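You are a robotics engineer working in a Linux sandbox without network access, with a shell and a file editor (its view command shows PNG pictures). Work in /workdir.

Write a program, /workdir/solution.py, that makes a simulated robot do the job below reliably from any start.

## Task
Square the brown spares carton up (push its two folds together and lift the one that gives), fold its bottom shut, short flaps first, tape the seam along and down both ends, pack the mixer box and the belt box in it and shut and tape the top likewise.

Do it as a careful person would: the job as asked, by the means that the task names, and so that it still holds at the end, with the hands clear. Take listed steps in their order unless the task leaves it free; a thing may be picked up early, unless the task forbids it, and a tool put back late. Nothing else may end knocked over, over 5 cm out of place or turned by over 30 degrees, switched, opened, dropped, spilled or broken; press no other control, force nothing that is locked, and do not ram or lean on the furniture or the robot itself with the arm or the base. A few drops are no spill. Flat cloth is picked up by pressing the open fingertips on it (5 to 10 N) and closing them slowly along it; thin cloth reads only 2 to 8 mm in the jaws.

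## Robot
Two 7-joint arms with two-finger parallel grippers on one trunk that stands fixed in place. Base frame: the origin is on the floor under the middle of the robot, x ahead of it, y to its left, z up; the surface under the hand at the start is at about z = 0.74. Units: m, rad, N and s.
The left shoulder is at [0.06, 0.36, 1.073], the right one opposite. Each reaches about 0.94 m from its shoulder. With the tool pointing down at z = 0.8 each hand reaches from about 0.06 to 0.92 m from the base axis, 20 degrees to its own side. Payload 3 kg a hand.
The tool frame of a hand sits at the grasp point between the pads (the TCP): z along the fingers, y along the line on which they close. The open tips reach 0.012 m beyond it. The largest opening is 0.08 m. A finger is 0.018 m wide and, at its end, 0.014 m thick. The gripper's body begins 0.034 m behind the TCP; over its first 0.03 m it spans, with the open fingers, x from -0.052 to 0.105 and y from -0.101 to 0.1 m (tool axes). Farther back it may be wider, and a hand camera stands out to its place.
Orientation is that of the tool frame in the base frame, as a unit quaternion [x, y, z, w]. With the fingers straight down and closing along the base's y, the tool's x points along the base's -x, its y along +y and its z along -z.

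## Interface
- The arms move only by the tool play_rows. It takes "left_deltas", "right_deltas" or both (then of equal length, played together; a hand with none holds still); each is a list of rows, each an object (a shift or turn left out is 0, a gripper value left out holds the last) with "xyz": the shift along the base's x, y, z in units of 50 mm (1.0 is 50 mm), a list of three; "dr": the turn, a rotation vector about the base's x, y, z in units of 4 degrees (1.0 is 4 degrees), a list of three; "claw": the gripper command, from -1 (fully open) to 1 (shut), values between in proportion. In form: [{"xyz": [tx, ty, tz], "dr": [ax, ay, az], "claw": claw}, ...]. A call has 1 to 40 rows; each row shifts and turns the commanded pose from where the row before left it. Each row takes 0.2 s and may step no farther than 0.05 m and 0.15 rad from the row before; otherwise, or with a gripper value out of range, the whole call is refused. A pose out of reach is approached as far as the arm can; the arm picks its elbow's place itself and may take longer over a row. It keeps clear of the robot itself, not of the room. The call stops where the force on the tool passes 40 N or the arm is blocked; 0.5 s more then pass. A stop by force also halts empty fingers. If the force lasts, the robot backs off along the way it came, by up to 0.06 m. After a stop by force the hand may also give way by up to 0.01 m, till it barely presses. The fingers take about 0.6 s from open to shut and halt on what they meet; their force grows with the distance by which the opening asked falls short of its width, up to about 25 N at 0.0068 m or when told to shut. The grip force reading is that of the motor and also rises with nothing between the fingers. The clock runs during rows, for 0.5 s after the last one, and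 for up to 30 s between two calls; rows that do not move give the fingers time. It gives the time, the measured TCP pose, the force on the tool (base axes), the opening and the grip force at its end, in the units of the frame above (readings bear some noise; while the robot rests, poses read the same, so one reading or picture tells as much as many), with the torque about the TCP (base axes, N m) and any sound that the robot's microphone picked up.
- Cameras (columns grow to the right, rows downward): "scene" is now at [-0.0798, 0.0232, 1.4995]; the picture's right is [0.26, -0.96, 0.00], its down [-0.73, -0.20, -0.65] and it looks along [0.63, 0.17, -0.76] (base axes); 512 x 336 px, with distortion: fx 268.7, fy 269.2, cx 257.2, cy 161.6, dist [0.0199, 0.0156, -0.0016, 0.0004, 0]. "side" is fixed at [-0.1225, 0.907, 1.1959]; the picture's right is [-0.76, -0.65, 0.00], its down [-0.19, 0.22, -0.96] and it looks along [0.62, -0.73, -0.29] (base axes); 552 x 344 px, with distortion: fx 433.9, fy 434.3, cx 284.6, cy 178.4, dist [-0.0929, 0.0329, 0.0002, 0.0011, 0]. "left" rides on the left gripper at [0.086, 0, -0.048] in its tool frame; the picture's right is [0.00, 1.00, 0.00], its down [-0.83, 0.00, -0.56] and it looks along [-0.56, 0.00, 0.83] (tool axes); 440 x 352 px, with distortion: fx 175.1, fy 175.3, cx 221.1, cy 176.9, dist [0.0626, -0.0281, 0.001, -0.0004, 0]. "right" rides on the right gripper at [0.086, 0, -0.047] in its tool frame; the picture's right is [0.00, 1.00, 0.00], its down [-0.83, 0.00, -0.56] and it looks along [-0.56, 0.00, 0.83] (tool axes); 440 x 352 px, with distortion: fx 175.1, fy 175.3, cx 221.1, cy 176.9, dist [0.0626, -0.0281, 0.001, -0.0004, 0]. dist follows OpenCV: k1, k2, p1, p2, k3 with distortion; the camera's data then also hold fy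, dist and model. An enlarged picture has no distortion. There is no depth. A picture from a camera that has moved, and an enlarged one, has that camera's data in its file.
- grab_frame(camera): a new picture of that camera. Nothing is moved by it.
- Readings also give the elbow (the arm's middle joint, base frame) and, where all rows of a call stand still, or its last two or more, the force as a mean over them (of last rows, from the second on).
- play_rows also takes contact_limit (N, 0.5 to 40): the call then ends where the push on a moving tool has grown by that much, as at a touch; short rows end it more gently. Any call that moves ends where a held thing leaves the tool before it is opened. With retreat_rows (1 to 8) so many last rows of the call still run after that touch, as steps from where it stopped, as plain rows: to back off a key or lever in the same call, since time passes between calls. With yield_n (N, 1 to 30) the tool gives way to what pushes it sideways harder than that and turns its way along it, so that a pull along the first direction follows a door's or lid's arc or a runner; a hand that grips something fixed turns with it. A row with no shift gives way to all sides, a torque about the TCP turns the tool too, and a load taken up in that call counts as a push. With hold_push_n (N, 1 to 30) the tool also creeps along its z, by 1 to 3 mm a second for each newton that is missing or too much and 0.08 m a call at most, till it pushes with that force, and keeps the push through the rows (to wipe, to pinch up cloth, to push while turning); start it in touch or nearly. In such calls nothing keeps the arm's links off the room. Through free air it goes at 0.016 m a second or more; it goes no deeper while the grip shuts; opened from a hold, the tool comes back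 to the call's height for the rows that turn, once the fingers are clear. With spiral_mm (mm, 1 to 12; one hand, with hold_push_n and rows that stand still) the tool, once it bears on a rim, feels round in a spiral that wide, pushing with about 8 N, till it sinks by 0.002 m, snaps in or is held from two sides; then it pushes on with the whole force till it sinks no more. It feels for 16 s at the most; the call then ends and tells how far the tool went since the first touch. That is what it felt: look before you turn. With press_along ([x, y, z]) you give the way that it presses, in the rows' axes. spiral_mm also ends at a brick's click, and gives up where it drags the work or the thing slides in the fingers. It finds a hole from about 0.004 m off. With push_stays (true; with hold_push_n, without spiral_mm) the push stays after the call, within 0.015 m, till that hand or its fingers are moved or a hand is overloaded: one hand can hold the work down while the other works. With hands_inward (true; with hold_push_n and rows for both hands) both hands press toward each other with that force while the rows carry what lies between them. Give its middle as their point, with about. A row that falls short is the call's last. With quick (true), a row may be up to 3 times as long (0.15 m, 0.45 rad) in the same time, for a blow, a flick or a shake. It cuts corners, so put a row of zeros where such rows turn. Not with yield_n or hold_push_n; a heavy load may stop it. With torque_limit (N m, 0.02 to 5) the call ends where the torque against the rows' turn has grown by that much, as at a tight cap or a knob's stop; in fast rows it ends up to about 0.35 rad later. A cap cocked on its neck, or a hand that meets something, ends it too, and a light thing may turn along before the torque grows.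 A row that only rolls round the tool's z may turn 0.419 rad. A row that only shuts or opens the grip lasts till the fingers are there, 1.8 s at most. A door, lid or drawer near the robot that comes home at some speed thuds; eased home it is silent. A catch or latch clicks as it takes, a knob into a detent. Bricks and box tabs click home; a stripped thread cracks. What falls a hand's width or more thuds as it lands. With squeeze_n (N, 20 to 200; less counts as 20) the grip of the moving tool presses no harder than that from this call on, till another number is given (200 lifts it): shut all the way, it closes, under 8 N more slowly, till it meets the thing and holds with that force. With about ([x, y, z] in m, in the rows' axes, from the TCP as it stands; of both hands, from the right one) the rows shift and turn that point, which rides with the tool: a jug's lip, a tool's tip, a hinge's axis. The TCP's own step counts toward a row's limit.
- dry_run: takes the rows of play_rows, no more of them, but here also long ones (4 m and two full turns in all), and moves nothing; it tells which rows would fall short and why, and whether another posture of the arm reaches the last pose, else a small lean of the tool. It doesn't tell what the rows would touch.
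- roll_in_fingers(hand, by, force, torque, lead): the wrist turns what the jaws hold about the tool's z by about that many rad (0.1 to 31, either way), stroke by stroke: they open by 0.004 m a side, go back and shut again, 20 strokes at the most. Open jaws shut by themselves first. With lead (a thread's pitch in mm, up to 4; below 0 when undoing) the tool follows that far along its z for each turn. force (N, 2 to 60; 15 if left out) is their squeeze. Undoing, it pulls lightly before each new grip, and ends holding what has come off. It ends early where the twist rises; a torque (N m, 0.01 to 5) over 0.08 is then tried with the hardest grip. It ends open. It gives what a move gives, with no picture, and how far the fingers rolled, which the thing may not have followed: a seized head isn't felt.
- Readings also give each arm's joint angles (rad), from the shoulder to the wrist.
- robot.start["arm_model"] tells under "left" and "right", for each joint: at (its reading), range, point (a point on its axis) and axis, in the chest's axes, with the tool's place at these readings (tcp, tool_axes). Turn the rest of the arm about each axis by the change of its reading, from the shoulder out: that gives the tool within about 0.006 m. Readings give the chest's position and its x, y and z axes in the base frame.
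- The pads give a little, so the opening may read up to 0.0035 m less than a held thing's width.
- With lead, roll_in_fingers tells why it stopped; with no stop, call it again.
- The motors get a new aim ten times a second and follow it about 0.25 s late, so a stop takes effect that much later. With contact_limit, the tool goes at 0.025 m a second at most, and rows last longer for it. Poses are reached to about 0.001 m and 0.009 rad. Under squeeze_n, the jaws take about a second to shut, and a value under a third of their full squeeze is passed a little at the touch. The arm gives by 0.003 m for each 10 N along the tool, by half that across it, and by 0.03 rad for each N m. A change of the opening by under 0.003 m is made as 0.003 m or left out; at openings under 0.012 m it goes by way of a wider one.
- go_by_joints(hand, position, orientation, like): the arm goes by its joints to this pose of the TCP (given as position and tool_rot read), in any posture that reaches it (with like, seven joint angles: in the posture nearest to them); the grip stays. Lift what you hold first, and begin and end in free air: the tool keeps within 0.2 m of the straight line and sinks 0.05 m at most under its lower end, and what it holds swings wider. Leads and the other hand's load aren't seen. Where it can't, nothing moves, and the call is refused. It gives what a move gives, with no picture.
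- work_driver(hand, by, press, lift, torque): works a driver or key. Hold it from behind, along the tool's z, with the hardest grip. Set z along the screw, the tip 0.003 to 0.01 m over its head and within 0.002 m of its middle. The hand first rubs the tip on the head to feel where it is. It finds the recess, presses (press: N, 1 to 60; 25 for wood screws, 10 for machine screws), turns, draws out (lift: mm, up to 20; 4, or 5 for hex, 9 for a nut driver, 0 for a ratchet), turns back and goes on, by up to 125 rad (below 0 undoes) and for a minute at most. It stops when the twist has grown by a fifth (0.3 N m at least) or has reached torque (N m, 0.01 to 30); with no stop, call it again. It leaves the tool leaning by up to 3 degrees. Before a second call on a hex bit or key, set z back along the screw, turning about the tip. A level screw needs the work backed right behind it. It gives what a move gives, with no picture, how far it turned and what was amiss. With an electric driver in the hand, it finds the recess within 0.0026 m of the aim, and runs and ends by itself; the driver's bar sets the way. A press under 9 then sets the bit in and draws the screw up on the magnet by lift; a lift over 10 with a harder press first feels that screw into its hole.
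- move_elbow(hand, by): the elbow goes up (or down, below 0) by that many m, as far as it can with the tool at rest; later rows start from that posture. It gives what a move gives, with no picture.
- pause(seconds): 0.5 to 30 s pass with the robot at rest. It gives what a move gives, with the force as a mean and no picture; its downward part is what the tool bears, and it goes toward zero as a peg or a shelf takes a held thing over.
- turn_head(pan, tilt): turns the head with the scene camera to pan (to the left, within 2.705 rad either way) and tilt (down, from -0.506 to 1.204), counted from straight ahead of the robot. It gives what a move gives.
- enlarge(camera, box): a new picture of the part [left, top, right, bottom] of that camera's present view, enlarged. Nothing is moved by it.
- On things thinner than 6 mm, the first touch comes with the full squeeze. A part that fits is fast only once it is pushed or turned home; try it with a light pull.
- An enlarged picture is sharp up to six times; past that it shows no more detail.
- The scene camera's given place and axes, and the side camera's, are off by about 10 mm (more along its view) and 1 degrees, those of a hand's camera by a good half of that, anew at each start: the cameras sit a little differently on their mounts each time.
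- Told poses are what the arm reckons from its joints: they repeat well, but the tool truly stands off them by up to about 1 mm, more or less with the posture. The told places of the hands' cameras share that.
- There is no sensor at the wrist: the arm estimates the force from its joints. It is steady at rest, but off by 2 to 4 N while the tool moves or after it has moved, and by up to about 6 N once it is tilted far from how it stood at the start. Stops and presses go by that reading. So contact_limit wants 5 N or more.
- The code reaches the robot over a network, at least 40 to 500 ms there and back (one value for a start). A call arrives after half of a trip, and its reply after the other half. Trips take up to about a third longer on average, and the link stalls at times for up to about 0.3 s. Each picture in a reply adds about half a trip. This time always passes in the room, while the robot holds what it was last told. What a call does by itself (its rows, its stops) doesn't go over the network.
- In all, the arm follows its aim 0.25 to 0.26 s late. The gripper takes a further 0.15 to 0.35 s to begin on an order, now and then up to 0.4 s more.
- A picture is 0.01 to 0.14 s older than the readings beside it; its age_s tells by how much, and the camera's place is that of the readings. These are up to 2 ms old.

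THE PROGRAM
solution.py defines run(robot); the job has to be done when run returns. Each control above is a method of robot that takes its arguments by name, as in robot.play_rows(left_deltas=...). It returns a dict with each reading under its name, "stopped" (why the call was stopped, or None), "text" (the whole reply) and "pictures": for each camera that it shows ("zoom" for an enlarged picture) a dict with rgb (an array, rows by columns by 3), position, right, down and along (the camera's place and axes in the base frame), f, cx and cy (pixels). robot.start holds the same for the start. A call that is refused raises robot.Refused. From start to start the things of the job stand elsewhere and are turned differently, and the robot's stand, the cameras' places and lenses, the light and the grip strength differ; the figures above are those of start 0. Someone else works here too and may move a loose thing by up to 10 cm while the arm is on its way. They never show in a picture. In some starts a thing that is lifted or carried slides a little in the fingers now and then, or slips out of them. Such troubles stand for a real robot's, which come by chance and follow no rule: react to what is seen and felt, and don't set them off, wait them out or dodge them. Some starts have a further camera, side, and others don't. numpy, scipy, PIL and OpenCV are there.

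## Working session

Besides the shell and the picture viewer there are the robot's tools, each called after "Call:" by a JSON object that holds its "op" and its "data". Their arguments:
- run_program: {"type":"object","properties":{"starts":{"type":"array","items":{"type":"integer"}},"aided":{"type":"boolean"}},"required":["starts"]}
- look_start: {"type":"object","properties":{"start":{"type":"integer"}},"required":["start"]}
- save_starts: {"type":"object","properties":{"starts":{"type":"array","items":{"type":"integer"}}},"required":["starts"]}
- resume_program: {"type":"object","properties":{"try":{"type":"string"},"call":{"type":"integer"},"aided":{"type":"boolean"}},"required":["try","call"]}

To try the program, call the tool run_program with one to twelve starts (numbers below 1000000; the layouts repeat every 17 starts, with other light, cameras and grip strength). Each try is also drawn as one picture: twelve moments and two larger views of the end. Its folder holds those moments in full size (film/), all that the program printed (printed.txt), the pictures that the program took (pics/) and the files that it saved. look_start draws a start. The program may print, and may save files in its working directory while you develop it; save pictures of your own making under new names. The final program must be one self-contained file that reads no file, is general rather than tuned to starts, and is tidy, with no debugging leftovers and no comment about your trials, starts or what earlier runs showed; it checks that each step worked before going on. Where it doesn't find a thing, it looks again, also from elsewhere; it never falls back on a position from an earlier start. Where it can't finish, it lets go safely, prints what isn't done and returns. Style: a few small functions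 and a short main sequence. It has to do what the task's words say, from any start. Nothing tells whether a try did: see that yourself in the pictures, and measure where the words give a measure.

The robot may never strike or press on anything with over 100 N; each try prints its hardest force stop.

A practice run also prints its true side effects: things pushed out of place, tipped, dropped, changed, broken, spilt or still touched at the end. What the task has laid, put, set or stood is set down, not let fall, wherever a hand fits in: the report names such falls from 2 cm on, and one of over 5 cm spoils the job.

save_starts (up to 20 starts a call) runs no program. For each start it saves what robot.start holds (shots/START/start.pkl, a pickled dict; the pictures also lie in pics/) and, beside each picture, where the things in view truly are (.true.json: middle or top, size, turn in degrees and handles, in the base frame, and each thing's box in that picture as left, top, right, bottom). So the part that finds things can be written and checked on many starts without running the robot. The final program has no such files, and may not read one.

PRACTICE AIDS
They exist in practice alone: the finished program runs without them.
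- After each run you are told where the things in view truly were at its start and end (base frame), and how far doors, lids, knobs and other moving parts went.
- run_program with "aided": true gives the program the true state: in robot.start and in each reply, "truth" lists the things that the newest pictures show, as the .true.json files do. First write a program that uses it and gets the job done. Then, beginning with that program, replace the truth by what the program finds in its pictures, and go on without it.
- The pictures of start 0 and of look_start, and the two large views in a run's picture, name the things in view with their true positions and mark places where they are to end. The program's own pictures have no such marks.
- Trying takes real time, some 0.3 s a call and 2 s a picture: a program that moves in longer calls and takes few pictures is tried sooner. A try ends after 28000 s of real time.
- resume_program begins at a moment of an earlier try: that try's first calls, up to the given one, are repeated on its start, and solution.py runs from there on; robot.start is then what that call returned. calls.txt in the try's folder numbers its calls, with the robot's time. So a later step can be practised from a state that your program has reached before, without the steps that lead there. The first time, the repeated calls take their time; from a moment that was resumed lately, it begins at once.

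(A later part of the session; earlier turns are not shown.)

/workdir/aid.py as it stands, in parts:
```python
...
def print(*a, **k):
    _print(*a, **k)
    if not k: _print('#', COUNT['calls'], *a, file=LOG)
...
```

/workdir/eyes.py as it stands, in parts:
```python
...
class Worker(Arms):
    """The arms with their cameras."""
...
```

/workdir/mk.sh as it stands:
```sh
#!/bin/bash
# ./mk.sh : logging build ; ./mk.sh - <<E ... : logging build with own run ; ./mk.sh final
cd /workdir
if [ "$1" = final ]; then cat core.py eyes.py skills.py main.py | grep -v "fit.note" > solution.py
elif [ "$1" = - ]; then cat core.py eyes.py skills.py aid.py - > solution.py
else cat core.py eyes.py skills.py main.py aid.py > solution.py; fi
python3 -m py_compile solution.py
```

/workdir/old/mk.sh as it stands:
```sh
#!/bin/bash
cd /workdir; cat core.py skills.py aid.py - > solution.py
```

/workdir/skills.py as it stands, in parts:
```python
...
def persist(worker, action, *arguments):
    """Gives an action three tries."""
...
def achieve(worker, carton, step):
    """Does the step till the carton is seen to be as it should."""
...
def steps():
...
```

View /workdir/runs/100_start97/film.png

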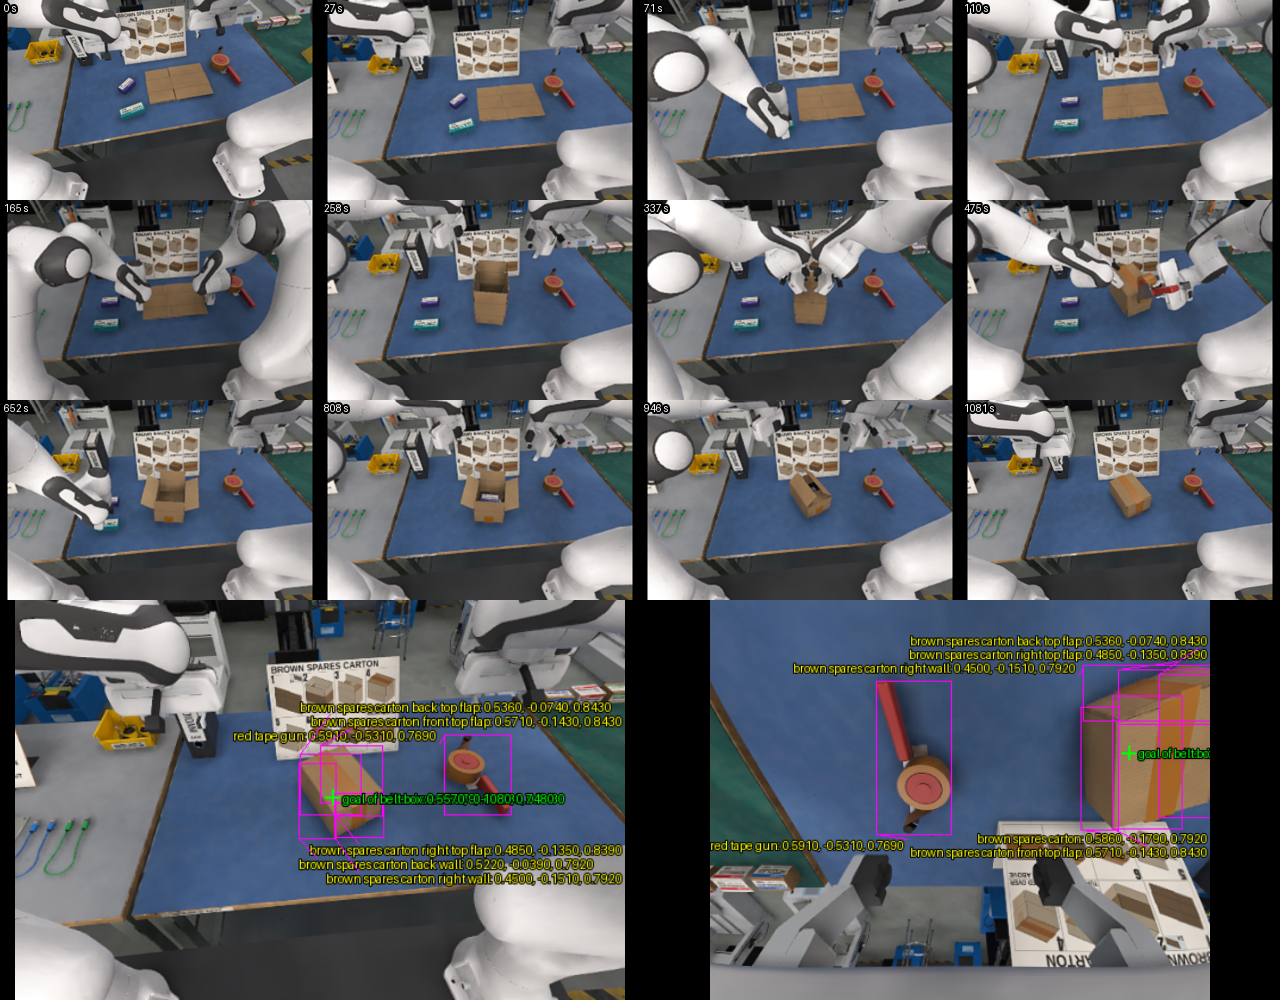

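```bash
cd /workdir && cat eyes.py
```

```text
# Seeing: things are models of convex parts whose outline is fitted to the edges of their paint on the table.

PAINTS = {"table": (0, 0), "grey": (0.3, -0.3), "card": (0.54, -0.66), "tape": (0.74, -1.08), "red": (1.25, -0.38),
          "teal": (-0.7, -0.27), "purple": (0.42, 0.45), "green": (-0.25, -0.39), "yellow": (0.45, -1.15)}


def block(xs, ys, zs):
    return np.array([(x, y, z, 1) for x in xs for y in ys for z in zs])


def both_ways(half):
    return -half, half


def flat_shape():
    def layers(x, y):
        return np.vstack([block([-x], both_ways(y), [0, 0.0055]), block([0.035], both_ways(y), [0]),
                          block([-0.035], both_ways(y), [0.013]), block([x], both_ways(y), [0.005, 0.013])])
    return [layers(0.1867, WALL / 2), layers(0.183, 0.1265)]


def tube_shape(skew):
    c, s = cs(skew)
    xs, ys = np.array(both_ways(LENGTH / 2 + CARD)), both_ways(WALL / 2 + FLAP)
    return [np.vstack([block(xs, ys, [0]), block(xs + WIDTH * s, ys, [WIDTH * c + 2 * CARD])])]


def carton_shape(rim, skew, *flaps):
    """The standing carton; the flaps' angles, inward from upright: far, near, left, right."""
    parts = [block(both_ways(LENGTH / 2 + CARD), both_ways(WIDTH / 2 + CARD), [0, rim])]
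    for angle, side, (out, half) in zip(flaps, (0, 180, 90, 270), [(LENGTH, WIDTH)] * 2 + [(WIDTH, LENGTH)] * 2):
        crease = turn(Z, side) @ shift(out / 2, 0, rim - 0.004 * (out == LENGTH)) @ turn(Y, -angle)
        parts.append(block([0, CARD], both_ways(half / 2 - 0.002), [0, FLAP + 0.004 * (out == LENGTH)]) @ crease.T)
    return [part + np.outer(part[:, 1], [np.radians(skew), 0, 0, 0]) for part in parts]


def end_shape(skew):
    part = block(both_ways(WIDTH / 2 + CARD), both_ways((UPSIDE_DOWN + CARD) / 2), [0, LENGTH + 2 * CARD])
    return [part + np.outer(part[:, 2] - LENGTH / 2, [np.radians(skew), 0, 0, 0])]


def reel(x, y, radius):
    return np.vstack([block([x + radius * c], [y + radius * s], [-0.024, 0.026]) for c, s in map(cs, range(0, 360, 15))])


class Thing:
    """What is looked for. Its shape may depend on angles, each given as (usual, tolerance)."""

    def __init__(self, name, paints, shape, angles=(), yaw=-90):
        self.name, self.paints, self.shape, self.yaw = name, paints, shape, yaw
        self.usual, self.tolerance = np.reshape(angles, (-1, 2)).T
        self.parts = shape(*self.usual)
        self.corners = np.vstack(self.parts)
        self.size = np.ptp(self.corners[:, :3], axis=0)


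class Gun(Thing):
    """The tape gun in one of the ways it can lie: rolled about its handle (x), with its nose tilted up.
    It is held from above, `grip_at` along the handle."""
    HANDLE = [block([-0.059, 0.07], both_ways(y), both_ways(z)) for y, z in ((0.011, 0.012), (0.007, 0.017))]
    PARTS = reel(0.129, 0.026, 0.054), np.vstack(HANDLE)
    FEET = np.vstack([*PARTS, reel(0.235, -0.0345, 0.0105), block([0.235], [-0.0345], [-0.028])])

    def __init__(self, rolled, tilt, grip_at, width):
        self.rolled, self.tilt, self.grip_at, self.width = rolled, tilt, grip_at, width
        self.hold = self.held(-tilt)
        super().__init__("tape gun", ["red", "tape", "card"], lambda: [part @ self.leaning(-tilt).T for part in self.PARTS])

    def leaning(self, angle):
        """The gun's pose when it touches the table with its handle raised by this angle."""
        T = turn(Y, angle) @ turn(X, self.rolled)
        return shift(z=-(self.FEET @ T.T)[:, 2].min()) @ T

    def held(self, angle):
        return self.leaning(angle) @ turn(X, -self.rolled) @ tips(self.grip_at, 0, -0.013, 180)


def box(name, paints, length, width, height):
    return Thing(name, paints, lambda: [block(both_ways(length / 2), both_ways(width / 2), [0, height])])


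def standing(rim, short, long, play=25):
    return Thing("carton", ["card", "tape"], partial(carton_shape, rim), [(0, 9)] + [(short, 25)] * 2 + [(long, play)] * 2, 0)


FLAT = Thing("flat carton", ["card"], flat_shape)
TUBE = Thing("squared carton", ["card"], tube_shape, [(0, 9)])
ON_END = Thing("carton", ["card", "tape"], end_shape, [(0, 9)])
GUN = Gun(0, 0, 0.061, 0.022)
GUNS = GUN, Gun(-180, 4, 0.025, 0.022), Gun(-90, 21, 0.02, 0.034), Gun(90, 6.5, 0.02, 0.034)
MIXER = box("mixer box", ["teal"], 0.13, 0.05, 0.038)
BELT = box("belt box", ["purple"], 0.1, 0.054, 0.034)
Seen = namedtuple("Seen", "thing pose angles views cover outline")


class View:
    """An enlarged picture, with each pixel's paint judged against the colour of the table."""

    def __init__(self, camera, picture, fixes):
        self.camera, self.fixes, self.f, self.middle = camera, fixes, picture["f"], np.array([picture["cx"], picture["cy"]])
        self.told = np.vstack([np.column_stack([picture[k] for k in ("right", "down", "along", "position")]), [0, 0, 0, 1]])
        self.light = cv2.GaussianBlur(np.float32(picture["rgb"]), (0, 0), 0.8) + 4
        self.tint = np.log(self.light[..., ::2] / self.light[..., 1:2])
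        red, blue = self.tint[..., 0], self.tint[..., 1]
        bluish = (blue - red > 0.2) & (np.abs(blue + red) < 0.3)
        self.tint -= np.median(self.tint[bluish], axis=0) if bluish.mean() > 0.02 else np.float32([-0.28, 0.29])
        self.paint = np.argmin([((self.tint - tint) ** 2).sum(-1) for tint in np.float32(list(PAINTS.values()))], axis=0)

    def frame(self):
        fix = self.fixes[self.camera]
        T = shift(*fix[:3])
        T[:3, :3] = cv2.Rodrigues(fix[3:])[0]
        return self.told @ T

    def pixels(self, points):
        x, y, z, _ = np.linalg.solve(self.frame(), np.transpose(points))
        return self.middle + self.f * np.stack([x, y], -1) / np.maximum(z, 0.02)[..., None]

    def ground(self, pixels, height=0.0):
        T = self.frame()
        rays = (pixels - self.middle) / self.f @ T[:3, :2].T + T[:3, 2]
        return T[:2, 3] + rays[..., :2] * (TABLE + height - T[2, 3]) / np.minimum(rays[..., 2:], -0.01)

    def mask(self, *paints):
        return np.uint8(np.isin(self.paint, [list(PAINTS).index(paint) for paint in paints]))

    def hulls(self, parts, pose):
        return [p[cv2.convexHull(np.float32(p), returnPoints=False)[:, 0]] for p in (self.pixels(part @ pose.T) for part in parts)]

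    def silhouette(self, parts, pose):
        mask = np.zeros(self.paint.shape, np.uint8)
        for hull in self.hulls(parts, pose):
            cv2.fillConvexPoly(mask, np.int32(np.round(hull)), 1)
        return mask

    def mean(self, image, parts, pose):
        return cv2.mean(image, self.silhouette(parts, pose))[0]

    def bare(self, parts, pose):
        """The share of the parts' silhouette that shows the table, thin lines and rims aside."""
        return self.mean(cv2.erode(self.mask("table"), np.ones((7, 7))), parts, pose)

    def edges(self, paints):
        """The points, finer than a pixel, where these paints end on the table, and the way inward at each."""
        def nearby(mask):
            mask = np.float32(cv2.erode(mask, np.ones((3, 3))))
            weight = cv2.GaussianBlur(mask, (0, 0), 2.5)
            return cv2.GaussianBlur(self.tint * mask[..., None], (0, 0), 2.5) / (weight[..., None] + 1e-9), weight > 0.03

        (outer, by_table), (inner, by_thing) = nearby(self.mask("table")), nearby(self.mask(*paints))
        share = ((self.tint - outer) * (inner - outer)).sum(-1) / (((inner - outer) ** 2).sum(-1) + 1e-9) - 0.5
        slope = np.dstack(np.gradient(share)[::-1])
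        steep = np.linalg.norm(slope, axis=-1)
        at = by_table & by_thing & (steep > 0.1) & (np.abs(share) < 0.5 * steep)
        inward = slope[at] / steep[at, None]
        return np.argwhere(at)[:, ::-1] - inward * (share[at] / steep[at])[:, None], inward

    def misses(self, points, parts, pose):
        """How far each point lies outside the outline of the parts, in metres."""
        def outside(hull):
            normals = (np.roll(hull, -1, 0) - hull) @ [[0, -1], [1, 0]]
            normals /= np.linalg.norm(normals, axis=1, keepdims=True) + 1e-9
            return (points @ normals.T - (hull * normals).sum(1)).max(1)

        return np.min([outside(hull) for hull in self.hulls(parts, pose)], axis=0) * self.scale(pose)

    def scale(self, pose):
        return np.linalg.solve(self.told, pose[:, 3])[2] / self.f

    def along(self, edges, parts, pose, band):
        """Those edge points that lie near the outline and face the same way."""
        points, inward = edges
        off, inner = self.misses(points, parts, pose), self.misses(points + inward, parts, pose)
        return points[(np.abs(off) < band) & (off - inner > 0.6 * self.scale(pose))][::2]

    def guesses(self, thing):
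        """Rough poses of the thing, at the largest patches of its two main paints."""
        x, y = self.ground(np.dstack(np.indices(self.paint.shape)[::-1]), thing.size[2] / 2).transpose(2, 0, 1)
        paint = np.float32(self.mask(*thing.paints[:2]) * ((x > 0.15) & (x < 1.0) & (np.abs(y) < 0.8)))
        for _ in range(3):
            if not paint.any():
                return
            seed = np.unravel_index(np.argmax(cv2.GaussianBlur(paint, (0, 0), 0.2 * self.f * thing.size[1])), paint.shape)
            tries = []
            for yaw in range(0, 360, 10):
                pose = spot(x[seed], y[seed], yaw) @ shift(*-thing.corners[:, :2].mean(0))
                shape = self.silhouette(thing.parts, pose)
                left, top, wide, high = cv2.boundingRect(shape)
                match = cv2.filter2D(paint - 0.5 * self.mask("table"), -1, np.float32(shape[top:top + high, left:left + wide]),
                                     anchor=(0, 0), borderType=cv2.BORDER_CONSTANT)
                match[np.hypot(*(np.indices(paint.shape) - [[[top]], [[left]]])) > max(wide, high) / 2] = 0
                _, best, _, corner = cv2.minMaxLoc(match)
                moved = self.ground(np.add(seed[::-1], corner) - [left, top], thing.size[2] / 2) - [x[seed], y[seed]]
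                tries.append((best, shift(*moved) @ pose))
            best, pose = max(tries, key=lambda pair: pair[0])
            if best > 15:
                yield pose
            paint[self.silhouette(thing.parts, pose) > 0] = 0


def fit(thing, views, guess, fixes=None):
    """The pose with which the thing's outline meets its edges, or None if it does not.
    Given the fixes, it also learns how the cameras sit on their mounts."""
    edges, count, cameras = [view.edges(thing.paints) for view in views], len(thing.usual), list(fixes or ())

    def unpack(p):
        for i, camera in enumerate(cameras):
            fixes[camera] = 0.01 * p[3 + count + 6 * i:][:6]
        parts = thing.shape(*thing.usual + thing.tolerance * p[3:3 + count] / 3)
        return parts, guess @ shift(0.01 * p[0], 0.01 * p[1]) @ turn(Z, 3 * p[2])

    def misses(p, points):
        model = unpack(p)
        return np.concatenate([view.misses(some, *model) for view, some in zip(views, points)])

    def errors(p, points, soft):
        off = misses(p, points) / soft
        return np.concatenate([0.3 * np.sign(off) * np.sqrt(np.log1p(off ** 2)), 0.1 * p[:3], p[3:]])

    p = np.concatenate([np.zeros(3 + count)] + [100 * fixes[camera] for camera in cameras])
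    for soft, band in ((0.015, 0.05), (0.004, 0.025), (0.001, 0.02)):
        points = [view.along(some, *unpack(p), band) for view, some in zip(views, edges)]
        p = least_squares(errors, p, args=(points, soft), max_nfev=40, ftol=1e-5).x
    close, (parts, pose) = np.abs(misses(p, points)) < 0.003, unpack(p)
    hollow = np.mean([view.bare(parts, pose) for view in views])
    cover = sum(((2.0 * view.mask(*thing.paints) - 1) * view.silhouette(parts, pose)).sum() for view in views)
    border = sum(cv2.morphologyEx(view.silhouette(parts, pose), cv2.MORPH_GRADIENT, np.ones((3, 3))).sum() for view in views)
    fit.note = (int(close.sum()), round(float(close.sum() / (len(close) + 1e-9)), 2), round(float(hollow), 3), int(cover), round(float(4 * close.sum() / (border + 1)), 2)); fit.last = pose, thing.usual + thing.tolerance * p[3:3 + count] / 3
    if close.sum() > max(30, 0.6 * len(close)) and hollow < 0.06 and np.all(np.abs(p[3:3 + count]) < 3):
        return Seen(thing, pose, thing.usual + thing.tolerance * p[3:3 + count] / 3, views, cover, 4 * close.sum() / border)


def showing(seen, cameras, part, paint):
    """The share of this part of the carton that has this paint, judged against the card round it."""
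    toward = {"tape": (12, -3.6), "teal": (-1.8, 0.6), "purple": (-0.25, 2.2)}[paint]

    def share(view):
        card = np.median(view.tint[view.silhouette(seen.thing.parts, seen.pose) > 0], axis=0)
        return view.mean(np.uint8((view.tint - card) @ toward > 1), [part], seen.pose)

    return max(share(view) for view in seen.views if view.camera in cameras)


class Worker(Arms):
    """The arms with their cameras."""
    BENCH = block([0.2, 1.0], [-0.75, 0.6], [TABLE])

    def __init__(self, robot):
        super().__init__(robot)
        self.fixes, self.whole, self.places = {camera: np.zeros(6) for camera in ("scene",) + HANDS}, None, {}

    def look(self, camera, points=BENCH):
        """A picture: with the head's camera, of these points."""
        high, wide = self.robot.start["pictures"][camera]["rgb"].shape[:2]
        box = np.array([0, 0, wide, high])
        if camera == "scene":
            if self.whole is None:
                self.call("turn_head", pan=-0.1, tilt=0.85)
                self.whole = View(camera, self.call("grab_frame", camera=camera)["pictures"][camera], self.fixes)
            pixels = self.whole.pixels(points)
            box = np.clip([pixels.min(0) - 12, pixels.max(0) + 12], 0, [wide, high]).ravel()
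        return View(camera, self.call("enlarge", camera=camera, box=[int(n) for n in box])["pictures"]["zoom"], self.fixes)

    def look_round(self, pose, viewpoints):
        """Pictures from both hands, at each pair of viewpoints over the pose, or as near as the arms fold."""
        views, middle = [], spot(max(0.47, pose[0, 3]), pose[1, 3], 0)
        for pair in viewpoints:
            self.move(settle=1, **{hand: [middle @ T] for hand, T in zip(HANDS, pair)})
            views += [self.look(hand) for hand in HANDS]
        return views

    def survey(self):
        """Pictures of the table from the head and the hands, and again with the hands out to the sides."""
        yield from ((camera, self.look(camera)) for camera in self.fixes)
        self.move(settle=1, left=[shift(0.03, 0.25) @ PARK["left"]], right=[shift(0.03, -0.25) @ PARK["right"]])
        yield from ((camera, self.look(camera)) for camera in self.fixes)

    def sightings(self, thing):
        """Rough poses of the thing, each with a picture."""
        for camera, view in self.survey():
            for guess in view.guesses(thing):
                yield guess, self.look(camera, thing.corners @ guess.T) if camera == "scene" else view

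    def find(self, thing):
        for guess, view in self.sightings(thing):
            seen = fit(thing, [view], guess)
            if seen and seen.outline > 0.25:
                return seen
        raise Trouble("the %s is not to be seen" % thing.name)

    def find_gun(self):
        """Finds the tape gun. It takes two cameras to tell which way up it lies."""
        for guess, view in self.sightings(GUN):
            views = [view, self.look("scene" if view.camera == "right" else "right")]
            found = [seen for seen in (fit(gun, views, guess) for gun in GUNS) if seen and seen.outline > 0.3]
            if found:
                return max(found, key=lambda seen: seen.outline)
        raise Trouble("the tape gun is not to be seen")

    def confirm(self, thing, pose, camera="scene"):
        """A last look before touching, as things may have been moved. The arms may hide much."""
        view = self.look(camera, thing.corners @ pose.T)
        seen = fit(thing, [view], pose)
        if distance(seen.pose, pose) > 0.015 if seen else view.bare(thing.parts, pose) > 0.06:
            raise Trouble("the %s is not where it was" % thing.name)
        return seen.pose if seen else pose

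    def find_flat(self):
        """Finds the flat carton, with its slots toward -x, and sets the cameras right on it."""
        slots = [block([-0.04, -0.03], [side * 0.06, side * 0.12], [0.01]) for side in (-1, 1)]
        for guess, view in self.sightings(FLAT):
            views = self.look_round(guess, [(tips(0, 0.13, 0.27, 90), tips(0, -0.13, 0.27, 270)),
                                            (tips(-0.07, 0.15, 0.22, 170), tips(-0.07, -0.15, 0.22, 190))])
            self.park()
            view, before = self.look("scene", FLAT.corners @ guess.T), dict(self.fixes)
            seen = fit(FLAT, views + [view], guess, self.fixes)
            if seen:
                pose = min(seen.pose, seen.pose @ turn(Z, 180), key=lambda T: view.mean(view.light, slots, T))
                seen = fit(FLAT, views + [view], pose, self.fixes)
            if seen and fit(FLAT, [view], seen.pose):
                return seen
            self.fixes.update(before)
        raise Trouble("the flat carton is not to be seen")

    def find_carton(self, *things):
        """Measures the carton with all three cameras, and tells which of these it is; in doubt, the first."""
        for _, view in self.survey():
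            guesses = {thing: facing(guess, thing.yaw) for thing in things for guess in islice(view.guesses(thing), 1)}
            if not guesses:
                continue
            views = [self.look("scene", np.vstack([thing.corners @ guess.T for thing, guess in guesses.items()]))]
            views += self.look_round([*guesses.values()][0], [(tips(0.08, 0.16, 0.35, 60, 12), tips(0, -0.17, 0.35, 270, 12))])
            self.park()
            found = [fit(thing, views, guess) for thing, guess in guesses.items()]
            found = [seen for seen in found if seen and seen.outline > 0.2 and seen.cover > 0]
            if found:
                return max(found, key=lambda seen: seen.cover * (1.02 if seen.thing is things[0] else 1))
        raise Trouble("the carton is not as it should be")
```

```bash
cd /workdir && ./mk.sh - <<'E'
def run(robot):
    worker = Worker(robot)
    try: persist(worker, make_room)
    except Trouble as t: print('GAVE UP', t)
E
cat runs/100_start104/calls.txt | sed -n '150,400p' | awk '{printf "%s:%s:%s ", $1,$2,substr($4,1,4)}'; ls runs/100_start104/film; ls runs/100_start104/pics | tail -40 | grep png | tr '\n' ' '
```

```text
150:333.1:enla 151:333.4:enla 152:336.8:play 153:337.0:enla 154:341.0:play 155:342.9:play 156:343.0:enla 157:348.6:play 158:349.9:play 159:351.4:play 160:354.1:play 161:357.6:play 162:358.7:go_b 163:358.9:enla 164:360.0:enla 165:364.4:play 166:364.6:enla 167:364.9:enla 168:369.6:play 169:370.4:enla 170:371.1:enla 171:371.4:enla 172:375.8:play 173:376.0:enla 174:379.9:play 175:381.4:play 176:389.9:play 177:392.6:play 178:394.3:play 179:397.8:play 180:399.0:go_b 181:399.2:enla 182:399.9:enla 183:400.2:enla 184:403.5:play 185:403.7:enla 186:407.6:play 187:409.3:play 188:409.5:enla 189:417.9:play 190:422.2:play 191:422.3:enla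 192:422.6:enla 193:424.7:play 194:428.2:play 195:430.8:play 196:432.7:play 197:434.2:play 198:438.6:play 199:440.3:play 200:442.1:play 201:446.4:play 202:448.5:play 203:455.8:play 204:461.5:play 205:463.8:play 206:465.3:play 207:467.6:play 208:469.6:play 209:471.3:play 210:473.2:play 211:476.3:play 212:478.4:play 213:480.6:play 214:483.4:play 215:485.1:play 216:488.6:play 217:493.9:go_b 218:495.3:play 219:495.5:enla 220:496.7:enla 221:501.1:play 222:501.2:enla 223:501.6:enla 224:506.3:play 225:506.9:enla 226:507.6:enla 227:507.9:enla 228:509.1:enla 229:509.4:enla 230:510.5:enla 231:510.8:enla 232:511.6:enla 233:512.4:enla 234:513.5:enla 235:514.4:enla 236:515.0:enla 237:515.7:enla 238:516.9:enla 239:518.0:enla 240:520.8:play 241:521.0:enla 242:521.8:enla 243:522.1:enla 244:527.5:play 245:527.7:enla 246:531.9:play 247:533.5:play 248:540.2:play 249:548.5:play 250:550.4:play 251:552.1:play 252:553.4:play 253:561.2:play 254:563.7:play 255:565.2:play 256:566.8:play 257:569.3:play 258:571.7:play 259:574.4:play 260:575.8:play 261:581.9:go_b 262:584.5:go_b 263:584.7:enla 264:585.4:enla 265:585.7:enla 266:586.9:enla 267:587.2:enla 268:588.4:enla 269:588.7:enla 270:589.5:enla 271:590.2:enla 272:591.3:enla 273:592.4:enla 274:593.0:enla 275:593.6:enla 276:594.6:enla 277:595.9:enla 278:598.7:play 279:598.9:enla 280:599.5:enla 281:599.8:enla 282:601.0:enla 283:601.4:enla 284:602.5:enla 285:602.8:enla 286:603.6:enla 287:604.2:enla 288:604.7:enla 289:605.4:enla 290:606.4:enla 291:607.3:enla 292:612.7:play 293:612.9:enla 294:617.1:play 295:619.0:play 296:625.6:play 297:633.9:play 298:635.5:play 299:637.2:play 300:638.6:play 301:642.2:play 302:643.7:play 303:644.6:play 304:646.2:play 305:651.5:play 306:653.9:go_b 307:654.1:enla 308:654.8:enla 309:655.1:enla 310:656.1:enla 311:656.3:enla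 312:657.4:enla 313:657.7:enla 314:658.4:enla 315:659.0:enla 316:660.0:enla 317:661.0:enla 318:661.7:enla 319:662.3:enla 320:663.2:enla 321:664.2:enla 322:667.0:play 323:667.1:enla 324:667.8:enla 325:668.1:enla 326:669.1:enla 327:669.3:enla 328:670.3:enla 329:670.6:enla 330:671.3:enla 331:671.9:enla 332:672.3:enla 333:672.9:enla 334:675.0:play 335:675.9:play 336:678.5:play 337:679.4:play 338:680.3:play 339:681.8:play 00_0s.png
01_18s.png
02_45s.png
03_86s.png
04_111s.png
05_159s.png
06_197s.png
07_248s.png
08_332s.png
09_464s.png
10_582s.png
11_682s.png
358_zoom.png 359_zoom.png 360_zoom.png 361_zoom.png 362_zoom.png 363_zoom.png 364_zoom.png 365_zoom.png 366_zoom.png 368_zoom.png 369_zoom.png 370_zoom.png 371_zoom.png 372_zoom.png 373_zoom.png 374_zoom.png 375_zoom.png 376_zoom.png 377_zoom.png 378_zoom.png 
```

Call:
{"op": "run_program", "data": {"starts": [97], "aided": true}}

```text
start 97: the program ran to its end; ended at 121 s after 67 calls; force stops 0; side effects: none; picture: runs/101_start97/film.png
truly, at the start (base frame, m): brown spares carton middle [0.531, -0.146, 0.742], turned -90.0 degrees; mixer box middle [0.371, 0.06, 0.759], turned 103.0 degrees; brown spares carton inside top [0.487, -0.146, 0.818], turned -90.0 degrees; belt box middle [0.551, 0.077, 0.757], turned 134.0 degrees; brown spares carton back wall middle [0.53, -0.296, 0.751], turned to 178.0 degrees (shut 90.0, open 0.0); brown spares carton back bottom flap middle [0.441, -0.295, 0.751], turned to 0.0 degrees (shut 90.0, open 0.0); brown spares carton left wall middle [0.532, -0.111, 0.748], turned to 2.0 degrees (shut 90.0, open 0.0); brown spares carton back top flap middle [0.619, -0.296, 0.751], turned to 0.0 degrees (shut 90.0, open 0.0); brown spares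 carton left top flap middle [0.617, -0.111, 0.748], turned to 0.0 degrees (shut 90.0, open 0.0); brown spares carton left bottom flap middle [0.447, -0.11, 0.748], turned to 0.0 degrees (shut 90.0, open 0.0); red tape gun middle [0.584, -0.531, 0.769], turned 6.0 degrees; brown spares carton front top flap middle [0.62, -0.147, 0.742], turned to 0.0 degrees (shut 90.0, open 0.0); brown spares carton front bottom flap middle [0.443, -0.145, 0.742], turned to 0.0 degrees (shut 90.0, open 0.0); leaflet middle [0.849, -0.131, 0.873], turned -89.0 degrees; invoice binder middle [0.89, 0.33, 0.865], turned -90.0 degrees
truly, at the end (base frame, m): brown spares carton middle [0.55, -0.057, 0.742], turned -90.0 degrees; mixer box middle [0.4, 0.242, 0.759], turned 90.0 degrees; brown spares carton inside top [0.505, -0.057, 0.818], turned -90.0 degrees; belt box middle [0.559, 0.241, 0.757], turned 90.0 degrees; red tape gun middle [0.584, -0.531, 0.769], turned 6.0 degrees; brown spares carton right bottom flap middle [0.466, -0.243, 0.744], turned to -0.0 degrees (shut 90.0, open 0.0); brown spares carton back bottom flap middle [0.462, -0.208, 0.751], turned to 0.0 degrees (shut 90.0, open 0.0); brown spares carton back wall middle [0.551, -0.207, 0.751], turned to 178.0 degrees (shut 90.0, open 0.0); brown spares carton left bottom flap middle [0.465, -0.022, 0.748], turned to 0.0 degrees (shut 90.0, open 0.0); brown spares carton left wall middle [0.55, -0.022, 0.748], turned to 2.0 degrees (shut 90.0, open 0.0); brown spares carton back top flap middle [0.639, -0.207, 0.751], turned to 0.0 degrees (shut 90.0, open 0.0)
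truly, parts that move: brown spares carton back wall turns from 90 (shut) to 0 (open) degrees: 178 at the start, 178 to 178 on the way, 178 at the end; brown spares carton back bottom flap turns from 90 (shut) to 0 (open) degrees: 0 at the start, 0 to 0 on the way, 0 at the end; brown spares carton left wall turns from 90 (shut) to 0 (open) degrees: 2 at the start, 2 to 2 on the way, 2 at the end; brown spares carton back top flap turns from 90 (shut) to 0 (open) degrees: 0 at the start, 0 to 0 on the way, 0 at the end; brown spares carton left top flap turns from 90 (shut) to 0 (open) degrees: 0 at the start, 0 to 0 on the way, 0 at the end; brown spares carton left bottom flap turns from 90 (shut) to 0 (open) degrees: 0 at the start, 0 to 0 on the way, 0 at the end; brown spares carton front top flap turns from 90 (shut) to 0 (open) degrees: 0 at the start, 0 to 0.1 on the way, 0.1 at the end; brown spares carton front bottom flap turns from 90 (shut) to 0 (open) degrees: 0 at the start, 0 to 0.1 on the way, 0.1 at the end
```

```bash
cd /workdir && grep -v "pic \|FIXES" runs/101_start97/log.txt | cut -c1-190 | tail -48; grep -h "passed its limit" runs/0[6-9]*/log.txt | grep -v "^#" | cut -c1-170 | tail -20
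```

```text
8 look_round:480  t12 L[ 0.53  -0.102  1.022] F[0 1 1] g79.9 R[ 0.53  -0.362  1.022] F[ 1 -1 -1] g79.9  |  lw=2 [0.531, -0.146, 0.742] y-90 t0  
11 look_round:480  t16 L[ 0.459 -0.082  0.972] F[ 0  0 -1] g79.9 R[ 0.459 -0.382  0.973] F[-1  0  1] g79.9  |  lw=2 [0.531, -0.146, 0.742] y-90 t0  
14 park:192  t21 L[0.499 0.24  1.093] F[-1  0 -1] g79.9 R[ 0.499 -0.439  1.093] F[-2  1  0] g79.9  |   [0.531, -0.146, 0.742] y-90 t0  
15 park:197 go_by_joints t22 [ 0.41 -0.29 -0.13  2.33 -0.04  1.1   0.3 ]  |   [0.531, -0.146, 0.742] y-90 t0  
      fit flat carton lrlrs OK [ 0.53  -0.221] -90.4 [] (1509, 0.99, 0.0, 143912, 0.75) err(-0.2 -1.1 -0.4)
      fit flat carton lrlrs OK [ 0.53  -0.221] -90.4 [] (1509, 0.99, 0.0, 143912, 0.75) err(-0.2 -1.1 -0.4)
      fit flat carton s OK [ 0.53  -0.221] -90.4 [] (499, 0.98, 0.0, 73633, 0.75) err(-0.1 -1.1 -0.4)
      fit tape gun0 sr OK [ 0.492 -0.559] 6.0 [] (413, 0.95, 0.0, 21565, 0.6) err(-0.6 -1.4 -0.0)
      fit tape gun-180 sr NO [ 0.493 -0.56 ] 29.0 [] (226, 0.55, 0.027, 18192, 0.32) err(0.5 -1.8 23.0)
      fit tape gun-90 sr OK [ 0.485 -0.558] 25.0 [] (255, 0.6, 0.024, 19112, 0.33) err(-7.1 0.9 19.0)
      fit tape gun90 sr NO [ 0.496 -0.576] 38.1 [] (151, 0.42, 0.12, 14993, 0.19) err(2.4 -18.8 32.1)
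      fit mixer box s OK [0.371 0.061] 102.9 [] (343, 1.0, 0.0, 2378, 0.72) err(1.0 -0.5 -0.1)
      fit belt box s OK [0.551 0.077] 133.8 [] (245, 1.0, 0.0, 3329, 0.65) err(-0.2 -0.3 -0.2)
      fit belt box s OK [0.552 0.077] 133.8 [] (240, 1.0, 0.0, 3281, 0.64) err(-0.5 -0.4 -0.2)
28 pick:570  t35 L[0.552 0.077 0.84 ] F[0 1 0] g79.9  |  lw=2 [0.531, -0.146, 0.742] y-90 t0  
      fit belt box l OK [0.551 0.074] 134.2 [] (133, 1.0, 0.0, -1766, 0.68) err(-2.1 1.4 0.2)
30 pick:572  t40 L[0.552 0.075 0.766] F[0 1 0] g79.9  |  lw=2 [0.531, -0.146, 0.742] y-90 t0  
31 grip:156  t42 L[0.552 0.075 0.766] F[0 2 1] g54.0  |  lw=2 [0.531, -0.146, 0.742] y-90 t0  
32 carry:583  t46 L[0.56  0.24  0.807] F[ 0  1 -2] g54.0  |  lw=2 [0.531, -0.146, 0.742] y-90 t0  
33 set_down:167  t49 L[0.559 0.239 0.766] F[-1  1  1] g54.0  |  lw=2 [0.531, -0.146, 0.742] y-90 t0 STOP in row 2 (left hand): the force on the tool changed by as much as was asked; the comm
34 release:162  t51 L[0.559 0.239 0.766] F[-1  1  1] g79.9  |  lw=2 [0.531, -0.146, 0.742] y-90 t0  
35 park:192  t56 L[0.499 0.24  1.093] F[ 0  2 -1] g79.9 R[ 0.5   -0.441  1.091] F[ 1 -1  0] g79.9  |   [0.531, -0.146, 0.742] y-90 t0  
36 park:197 go_by_joints t58 [ 0.38 -0.29 -0.1   2.33 -0.03  1.1   0.29]  |   [0.531, -0.146, 0.742] y-90 t0  
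      fit mixer box s OK [0.371 0.061] 102.9 [] (338, 1.0, 0.0, 2499, 0.71) err(0.9 -0.5 -0.1)
40 pick:570  t64 L[0.371 0.061 0.841] F[0 2 0] g79.9  |  lw=2 [0.531, -0.146, 0.742] y-90 t0  
      fit mixer box l OK [0.371 0.058] 103.3 [] (135, 1.0, 0.0, -3572, 0.59) err(-2.3 0.7 0.3)
42 pick:572  t69 L[0.371 0.057 0.771] F[0 2 0] g79.9  |  lw=2 [0.531, -0.146, 0.742] y-90 t0  
43 grip:156  t71 L[0.371 0.057 0.771] F[0 1 2] g48.8  |  lw=2 [0.531, -0.146, 0.742] y-90 t0  
44 carry:583  t76 L[0.399 0.24  0.811] F[ 0  1 -1] g48.8  |  lw=2 [0.531, -0.146, 0.742] y-90 t0  
45 set_down:167  t79 L[0.4   0.239 0.771] F[-1  1  0] g48.8  |  lw=2 [0.531, -0.146, 0.742] y-90 t0 STOP in row 2 (left hand): the force on the tool changed by as much as was asked; the comm
46 release:162  t80 L[0.4   0.239 0.771] F[-1  1  0] g79.9  |  lw=2 [0.531, -0.146, 0.742] y-90 t0  
47 park:192  t86 L[0.5   0.24  1.092] F[-1  1  0] g79.9 R[ 0.5   -0.441  1.091] F[-1  0  0] g79.9  |   [0.531, -0.146, 0.742] y-90 t0  
48 park:197 go_by_joints t87 [ 0.38 -0.3  -0.11  2.34 -0.03  1.1   0.3 ]  |   [0.531, -0.146, 0.742] y-90 t0  
49 drag_flat:615  t91 L[ 0.532 -0.1    0.811] F[0 1 0] g59.9 R[ 0.529 -0.341  0.813] F[-1 -1  2] g59.9  |  lw=2 [0.531, -0.146, 0.742] y-90 t0  
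      fit flat carton s OK [ 0.53  -0.221] -90.3 [] (351, 0.99, 0.0, 48882, 0.52) err(-0.4 -0.9 -0.3)
51 drag_flat:617  t93 L[ 0.531 -0.1    0.769] F[-1  1  0] g59.9 R[ 0.529 -0.342  0.771] F[-2  1  0] g59.9  |  lw=2 [0.531, -0.146, 0.742] y-90 t0  
52 drag_flat:618  t95 L[ 0.532 -0.1    0.762] F[0 3 7] g59.9 R[ 0.529 -0.342  0.765] F[-4 -1 10] g59.6  |  lw=2 [0.531, -0.146, 0.742] y-90 t0  
53 drag_flat:619  t98 L[ 0.551 -0.011  0.762] F[-1 -2  6] g59.9 R[ 0.55  -0.252  0.764] F[ 0 -5 10] g59.9  |  lw=2 [0.55, -0.058, 0.742] y-90 t0  
54 drag_flat:620  t99 L[ 0.55  -0.007  0.851] F[-1  2 -1] g59.9 R[ 0.549 -0.249  0.852] F[-1  0  0] g59.9  |  lw=2 [0.55, -0.057, 0.742] y-90 t0  
55 park:192  t104 L[0.501 0.241 1.092] F[ 0  2 -2] g59.9 R[ 0.5   -0.441  1.093] F[1 0 2] g59.9  |  lw=2 [0.55, -0.057, 0.742] y-90 t0  
56 park:197 go_by_joints t105 [ 0.35 -0.29 -0.08  2.33 -0.03  1.1   0.29]  |  lw=2 [0.55, -0.057, 0.742] y-90 t0  
59 look_round:480  t110 L[ 0.551 -0.002  1.022] F[ 0  0 -1] g59.9 R[ 0.551 -0.263  1.022] F[ 0  0 -1] g59.9  |  lw=2 [0.55, -0.057, 0.742] y-90 t0  
62 look_round:480  t115 L[0.48  0.018 0.972] F[0 1 0] g59.9 R[ 0.48  -0.282  0.973] F[-1  0 -1] g59.9  |  lw=2 [0.55, -0.057, 0.742] y-90 t0  
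65 park:192  t119 L[0.5   0.241 1.092] F[ 0  0 -1] g59.9 R[ 0.5   -0.44   1.093] F[1 0 1] g59.9  |  lw=2 [0.55, -0.057, 0.742] y-90 t0  
66 park:197 go_by_joints t120 [ 0.39 -0.29 -0.12  2.33 -0.04  1.1   0.29]  |  lw=2 [0.55, -0.057, 0.742] y-90 t0  
      fit flat carton lrlrs OK [ 0.549 -0.132] -89.7 [] (1531, 0.99, 0.0, 147756, 0.76) err(0.3 -0.7 0.3)
      fit flat carton lrlrs OK [ 0.549 -0.132] -89.7 [] (1532, 0.99, 0.0, 147737, 0.76) err(0.3 -0.7 0.3)
      fit flat carton s OK [ 0.549 -0.132] -89.8 [] (509, 0.98, 0.0, 76925, 0.76) err(0.3 -0.8 0.2)
33 swing_up:621  t545 L[ 0.663 -0.06   0.995] F[ 3  2 -2] g3.1  |  Bb=52 fbf=55 lbf=87 ltf=1 lw=89 rbf=87 [0.585, -0.115, 0.854] y174 t83 STOP in row 18 (left hand): the 
50 fold_long_flaps:709  t723 L[ 0.558 -0.08   0.862] F[-2  2  5] g59.6 R[ 0.548 -0.138  0.86 ] F[-1  0  5] g60.1  |  Bb=90 Bt=86 fbf=90 ftf=89 lbf=89 ltf=91 lw=87 rbf=89 
208 set_down:161  t482 R[ 0.41  -0.342  0.767] F[ 1  1 -2] g22.0  | GUN h[55  0 -3] sag1.2 tw-0.1 Bb=90 fbf=90 lbf=91 lw=87 rbf=90 [0.504, -0.181, 0.866] y25 t90 STOP in 
395 run_tape:842  t944 R[ 0.293 -0.2    1.006] F[ 0  3 -1] g22.0  | GUN h[56  1 -5] sag3.2 tw0.3 Bb=90 Bt=90 fbf=90 ftf=90 lbf=89 ltf=91 lw=87 rbf=89 rtf=94 [0.522, -0.17
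65 drag_flat:564  t103 L[ 0.449 -0.073  0.763] F[1 2 3] g59.7 R[ 0.37  -0.299  0.764] F[0 0 4] g60.0  |  lw=2 [0.436, -0.115, 0.743] y-110 t1 STOP in row 3 (right hand): 
102 drag_flat:564  t144 L[ 0.51  -0.034  0.763] F[0 0 2] g59.7 R[ 0.48  -0.271  0.765] F[-1  1  3] g60.0  |  lw=2 [0.503, -0.078, 0.743] y-98 t1 STOP in row 12 (right han
52 drag_flat:584  t87 L[ 0.451 -0.071  0.763] F[0 0 2] g60.0 R[ 0.366 -0.296  0.764] F[ 1 -1  4] g60.1  |  lw=2 [0.435, -0.116, 0.742] y-111 t0 STOP in row 3 (right hand)
160 pick:571  t334 R[ 0.486 -0.419  0.806] F[-2  1  1] g80.0  |  Bb=53 fbf=53 lbf=90 lw=87 [0.562, -0.18, 0.866] y24 t90 STOP in row 2 (right hand): the force on the tool
208 pick:571  t409 R[ 0.489 -0.42   0.806] F[-2  0  0] g80.0  |  Bb=53 fbf=53 lbf=90 lw=87 [0.562, -0.18, 0.866] y24 t90 STOP in row 2 (right hand): the force on the tool
112 pick:569  t618 R[ 0.568 -0.223  0.9  ] F[-1  1  4] g79.9 er0.24  |  Bb=90 Bt=1 fbf=90 lbf=90 lw=87 [0.54, -0.14, 0.866] y10 t90 STOP in row 19 (right hand): the force
20 lay_as:1146  t433 R[ 0.536 -0.369  0.987] F[-1  1 -2] g75.5  |  Bb=90 fbf=90 lbf=90 lw=87 rbf=90 [0.583, -0.179, 0.866] y22 t90 STOP in row 8 (left hand): the force on
```

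```bash
cd /workdir && ls runs/100_start104/pics/*.png | sed 's/.*\///' | awk -F_ '$1>=195' | tr '\n' ' '; cat mont.py | head -30
```

```text
197_zoom.png 198_zoom.png 200_zoom.png 201_zoom.png 204_zoom.png 205_zoom.png 206_zoom.png 208_zoom.png 217_zoom.png 218_zoom.png 219_zoom.png 221_zoom.png 224_zoom.png 228_zoom.png 229_zoom.png 259_zoom.png 260_zoom.png 262_zoom.png 263_zoom.png 265_zoom.png 266_zoom.png 267_zoom.png 268_zoom.png 269_zoom.png 270_zoom.png 271_zoom.png 272_zoom.png 273_zoom.png 274_zoom.png 275_zoom.png 277_zoom.png 278_zoom.png 279_zoom.png 280_zoom.png 282_zoom.png 283_zoom.png 284_zoom.png 286_zoom.png 306_zoom.png 307_zoom.png 308_zoom.png 309_zoom.png 310_zoom.png 311_zoom.png 312_zoom.png 313_zoom.png 314_zoom.png 315_zoom.png 316_zoom.png 317_zoom.png 318_zoom.png 319_zoom.png 320_zoom.png 322_zoom.png 323_zoom.png 324_zoom.png 325_zoom.png 326_zoom.png 327_zoom.png 328_zoom.png 329_zoom.png 330_zoom.png 331_zoom.png 332_zoom.png 333_zoom.png 334_zoom.png 337_zoom.png 352_zoom.png 353_zoom.png 354_zoom.png 355_zoom.png 356_zoom.png 357_zoom.png 358_zoom.png 359_zoom.png 360_zoom.png 361_zoom.png 362_zoom.png 363_zoom.png 364_zoom.png 365_zoom.png 366_zoom.png 368_zoom.png 369_zoom.png 370_zoom.png 371_zoom.png 372_zoom.png 373_zoom.png 374_zoom.png 375_zoom.png 376_zoom.png 377_zoom.png 378_zoom.png import sys,cv2,numpy as np
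def mont(files,out,cols=3,w=520):
    ims=[]
    for f in files:
        im=cv2.imread(f) if isinstance(f,str) else f
        s=w/im.shape[1]; im=cv2.resize(im,None,fx=s,fy=s,interpolation=cv2.INTER_CUBIC if s>1 else cv2.INTER_AREA)
        im=cv2.resize(im,(w,im.shape[0]))
        if isinstance(f,str): cv2.putText(im,f.split('/')[-1][:-4],(3,14),0,0.5,(0,255,255),1)
        ims.append(im)
    rows=[]
    for i in range(0,len(ims),cols):
        r=ims[i:i+cols]; h=max(a.shape[0] for a in r)
        r=[np.vstack([a,np.zeros((h-a.shape[0],w,3),np.uint8)]) for a in r]+[np.zeros((h,w,3),np.uint8)]*(cols-len(r))
        rows.append(np.hstack(r))
    cv2.imwrite(out,np.vstack(rows))
if __name__=='__main__':
    mont(sys.argv[3:],'/workdir/pics/m.png',int(sys.argv[1]),int(sys.argv[2]))
```

```bash
cd /workdir && ./mk.sh - <<'E'
def run(robot):
    worker = Worker(robot)
    try:
        carton = persist(worker, make_room)
        achieve(worker, carton, steps()[0])
    except Trouble as t: print('GAVE UP', t)
E
P=runs/100_start104/pics; python3 mont.py 4 400 $P/259_zoom.png $P/260_zoom.png $P/265_zoom.png $P/266_zoom.png $P/286_zoom.png $P/306_zoom.png $P/307_zoom.png $P/308_zoom.png $P/337_zoom.png $P/352_zoom.png $P/353_zoom.png $P/354_zoom.png
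grep -h "square_up" runs/0[6-9]*/log.txt | awk '{print $2}' | sort | uniq -c | sort -k1nr | head -3; for f in runs/0[789]*/log.txt; do grep "square_up" $f | sed -n 3p | cut -c1-110; done | head -50
```

```text
     31 square_up:614
     27 square_up:617
     19 square_up:616
49 square_up:610  t62 L[0.561 0.079 0.753] F[ 2 26  2] g60.0 R[ 0.555 -0.307  0.753] F[ -1 -27   2] g60.0  |  
82 square_up:610  t133 L[0.548 0.064 0.753] F[-4 28  6] g60.0 R[ 0.545 -0.323  0.754] F[  0 -25   1] g60.0  | 
59 square_up:610  t84 L[0.548 0.061 0.754] F[-2 25  7] g60.0 R[ 0.553 -0.325  0.754] F[  0 -26   0] g60.0  |  
60 square_up:610  t100 L[0.549 0.064 0.753] F[-3 27  8] g59.8 R[ 0.548 -0.323  0.754] F[ -2 -26   0] g59.8  | 
69 square_up:610  t113 L[0.55  0.061 0.753] F[-1 28  6] g60.1 R[ 0.552 -0.326  0.755] F[  0 -29   0] g60.1  | 
142 square_up:610  t246 L[0.553 0.062 0.753] F[ 1 22  2] g60.2 R[ 0.554 -0.324  0.755] F[  0 -25   0] g59.8  |
70 square_up:610  t114 L[0.547 0.062 0.753] F[-1 28  6] g59.7 R[ 0.544 -0.325  0.754] F[  0 -26   2] g60.1  | 
59 square_up:610  t81 L[0.557 0.063 0.754] F[-2 24  6] g60.1 R[ 0.553 -0.323  0.753] F[ -4 -24   0] g60.1  |  
157 square_up:610  t209 L[0.548 0.064 0.753] F[-2 32 10] g60.0 R[ 0.551 -0.324  0.755] F[ -1 -30   1] g59.7  |
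69 square_up:617  t114 L[0.55  0.212 0.754] F[-3 25  5] g59.8 R[ 0.568 -0.173  0.753] F[  2 -26   3] g60.0  | 
46 square_up:617  t60 L[0.554 0.062 0.753] F[-2 23  8] g60.1 R[ 0.551 -0.324  0.754] F[  0 -27   1] g60.1  |  
57 square_up:617  t83 L[0.56  0.127 0.755] F[-2 26  5] g59.7 R[ 0.555 -0.26   0.753] F[ -2 -27   2] g60.0  |  
67 square_up:617  t128 L[0.551 0.061 0.754] F[-1 27  6] g60.0 R[ 0.55  -0.326  0.754] F[  1 -32   0] g60.0  | 
58 square_up:617  t112 L[0.551 0.062 0.754] F[-4 27  8] g60.0 R[ 0.554 -0.325  0.754] F[  1 -26   0] g60.0  | 
56 square_up:617  t85 L[0.558 0.061 0.754] F[-4 27  6] g59.8 R[ 0.56  -0.326  0.754] F[  1 -28   2] g60.2  |  
57 square_up:617  t95 L[0.552 0.062 0.753] F[-3 23  4] g59.8 R[ 0.552 -0.325  0.753] F[  1 -28   1] g59.8  |  
67 square_up:617  t121 L[0.549 0.062 0.754] F[ 1 23  5] g60.0 R[ 0.552 -0.325  0.753] F[  2 -28  -1] g60.2  | 
47 square_up:617  t58 L[0.561 0.08  0.753] F[-1 25  4] g60.0 R[ 0.557 -0.307  0.754] F[  0 -25   1] g60.0  |  
67 square_up:617  t114 L[0.55  0.064 0.753] F[-2 27  7] g60.0 R[ 0.542 -0.322  0.754] F[  0 -30   1] g60.0  | 
61 square_up:630  t86 L[0.552 0.061 0.754] F[-3 28  6] g59.9 R[ 0.551 -0.326  0.753] F[  0 -28   0] g59.9  |  
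61 square_up:630  t89 L[0.542 0.064 0.754] F[-1 28  6] g59.8 R[ 0.538 -0.323  0.753] F[  1 -29  -2] g60.1  |  
71 square_up:630  t108 L[0.551 0.06  0.754] F[-3 26  7] g60.2 R[ 0.551 -0.327  0.753] F[  1 -27  -1] g60.2  | 
72 square_up:630  t130 L[0.555 0.06  0.754] F[-4 25  3] g60.1 R[ 0.553 -0.326  0.753] F[ -1 -27   2] g59.8  | 
61 square_up:630  t100 L[0.554 0.064 0.754] F[-3 28  5] g59.9 R[ 0.553 -0.323  0.754] F[ -1 -29   0] g60.0  | 
104 square_up:630  t164 L[0.551 0.061 0.754] F[ 0 25  5] g60.0 R[ 0.545 -0.326  0.754] F[  0 -27   1] g60.0  |
71 square_up:630  t118 L[0.554 0.216 0.754] F[-2 26  6] g59.8 R[ 0.554 -0.172  0.754] F[ -1 -26   3] g60.1  | 
69 square_up:664  t113 L[0.549 0.062 0.753] F[ 1 29  4] g59.9 R[ 0.545 -0.325  0.754] F[ -3 -28   0] g59.9  | 
60 square_up:664  t86 L[0.547 0.063 0.753] F[-2 28  7] g60.2 R[ 0.546 -0.324  0.753] F[  0 -29   2] g60.2  |  
69 square_up:664  t113 L[0.546 0.061 0.753] F[ 2 27  2] g59.9 R[ 0.534 -0.326  0.754] F[ -2 -27   1] g60.0  | 
49 square_up:664  t65 L[0.553 0.065 0.754] F[-2 22  7] g60.1 R[ 0.554 -0.322  0.754] F[ -1 -26   0] g60.0  |  
60 square_up:664  t87 L[0.546 0.064 0.753] F[ 0 27  3] g60.2 R[ 0.54  -0.323  0.753] F[ -1 -28   2] g59.8  |  
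69 square_up:664  t112 L[0.546 0.061 0.754] F[ 0 28  6] g59.9 R[ 0.538 -0.326  0.754] F[ -4 -26   0] g60.0  | 
49 square_up:664  t62 L[0.554 0.065 0.754] F[-3 26  5] g60.5 R[ 0.554 -0.322  0.753] F[  0 -26  -1] g60.2  |  
71 square_up:664  t135 L[0.55  0.062 0.753] F[-2 28  7] g60.4 R[ 0.552 -0.325  0.753] F[  1 -23  -1] g60.0  | 
68 square_up:664  t105 L[0.541 0.062 0.754] F[-3 26  8] g59.8 R[ 0.538 -0.324  0.753] F[  0 -26   1] g60.0  | 
69 square_up:664  t119 L[0.548 0.061 0.754] F[ 0 26  7] g60.0 R[ 0.544 -0.326  0.755] F[  1 -28   0] g60.0  | 
60 square_up:664  t86 L[0.545 0.064 0.753] F[ 0 26  4] g60.2 R[ 0.537 -0.323  0.753] F[  0 -28   2] g60.2  |  
```

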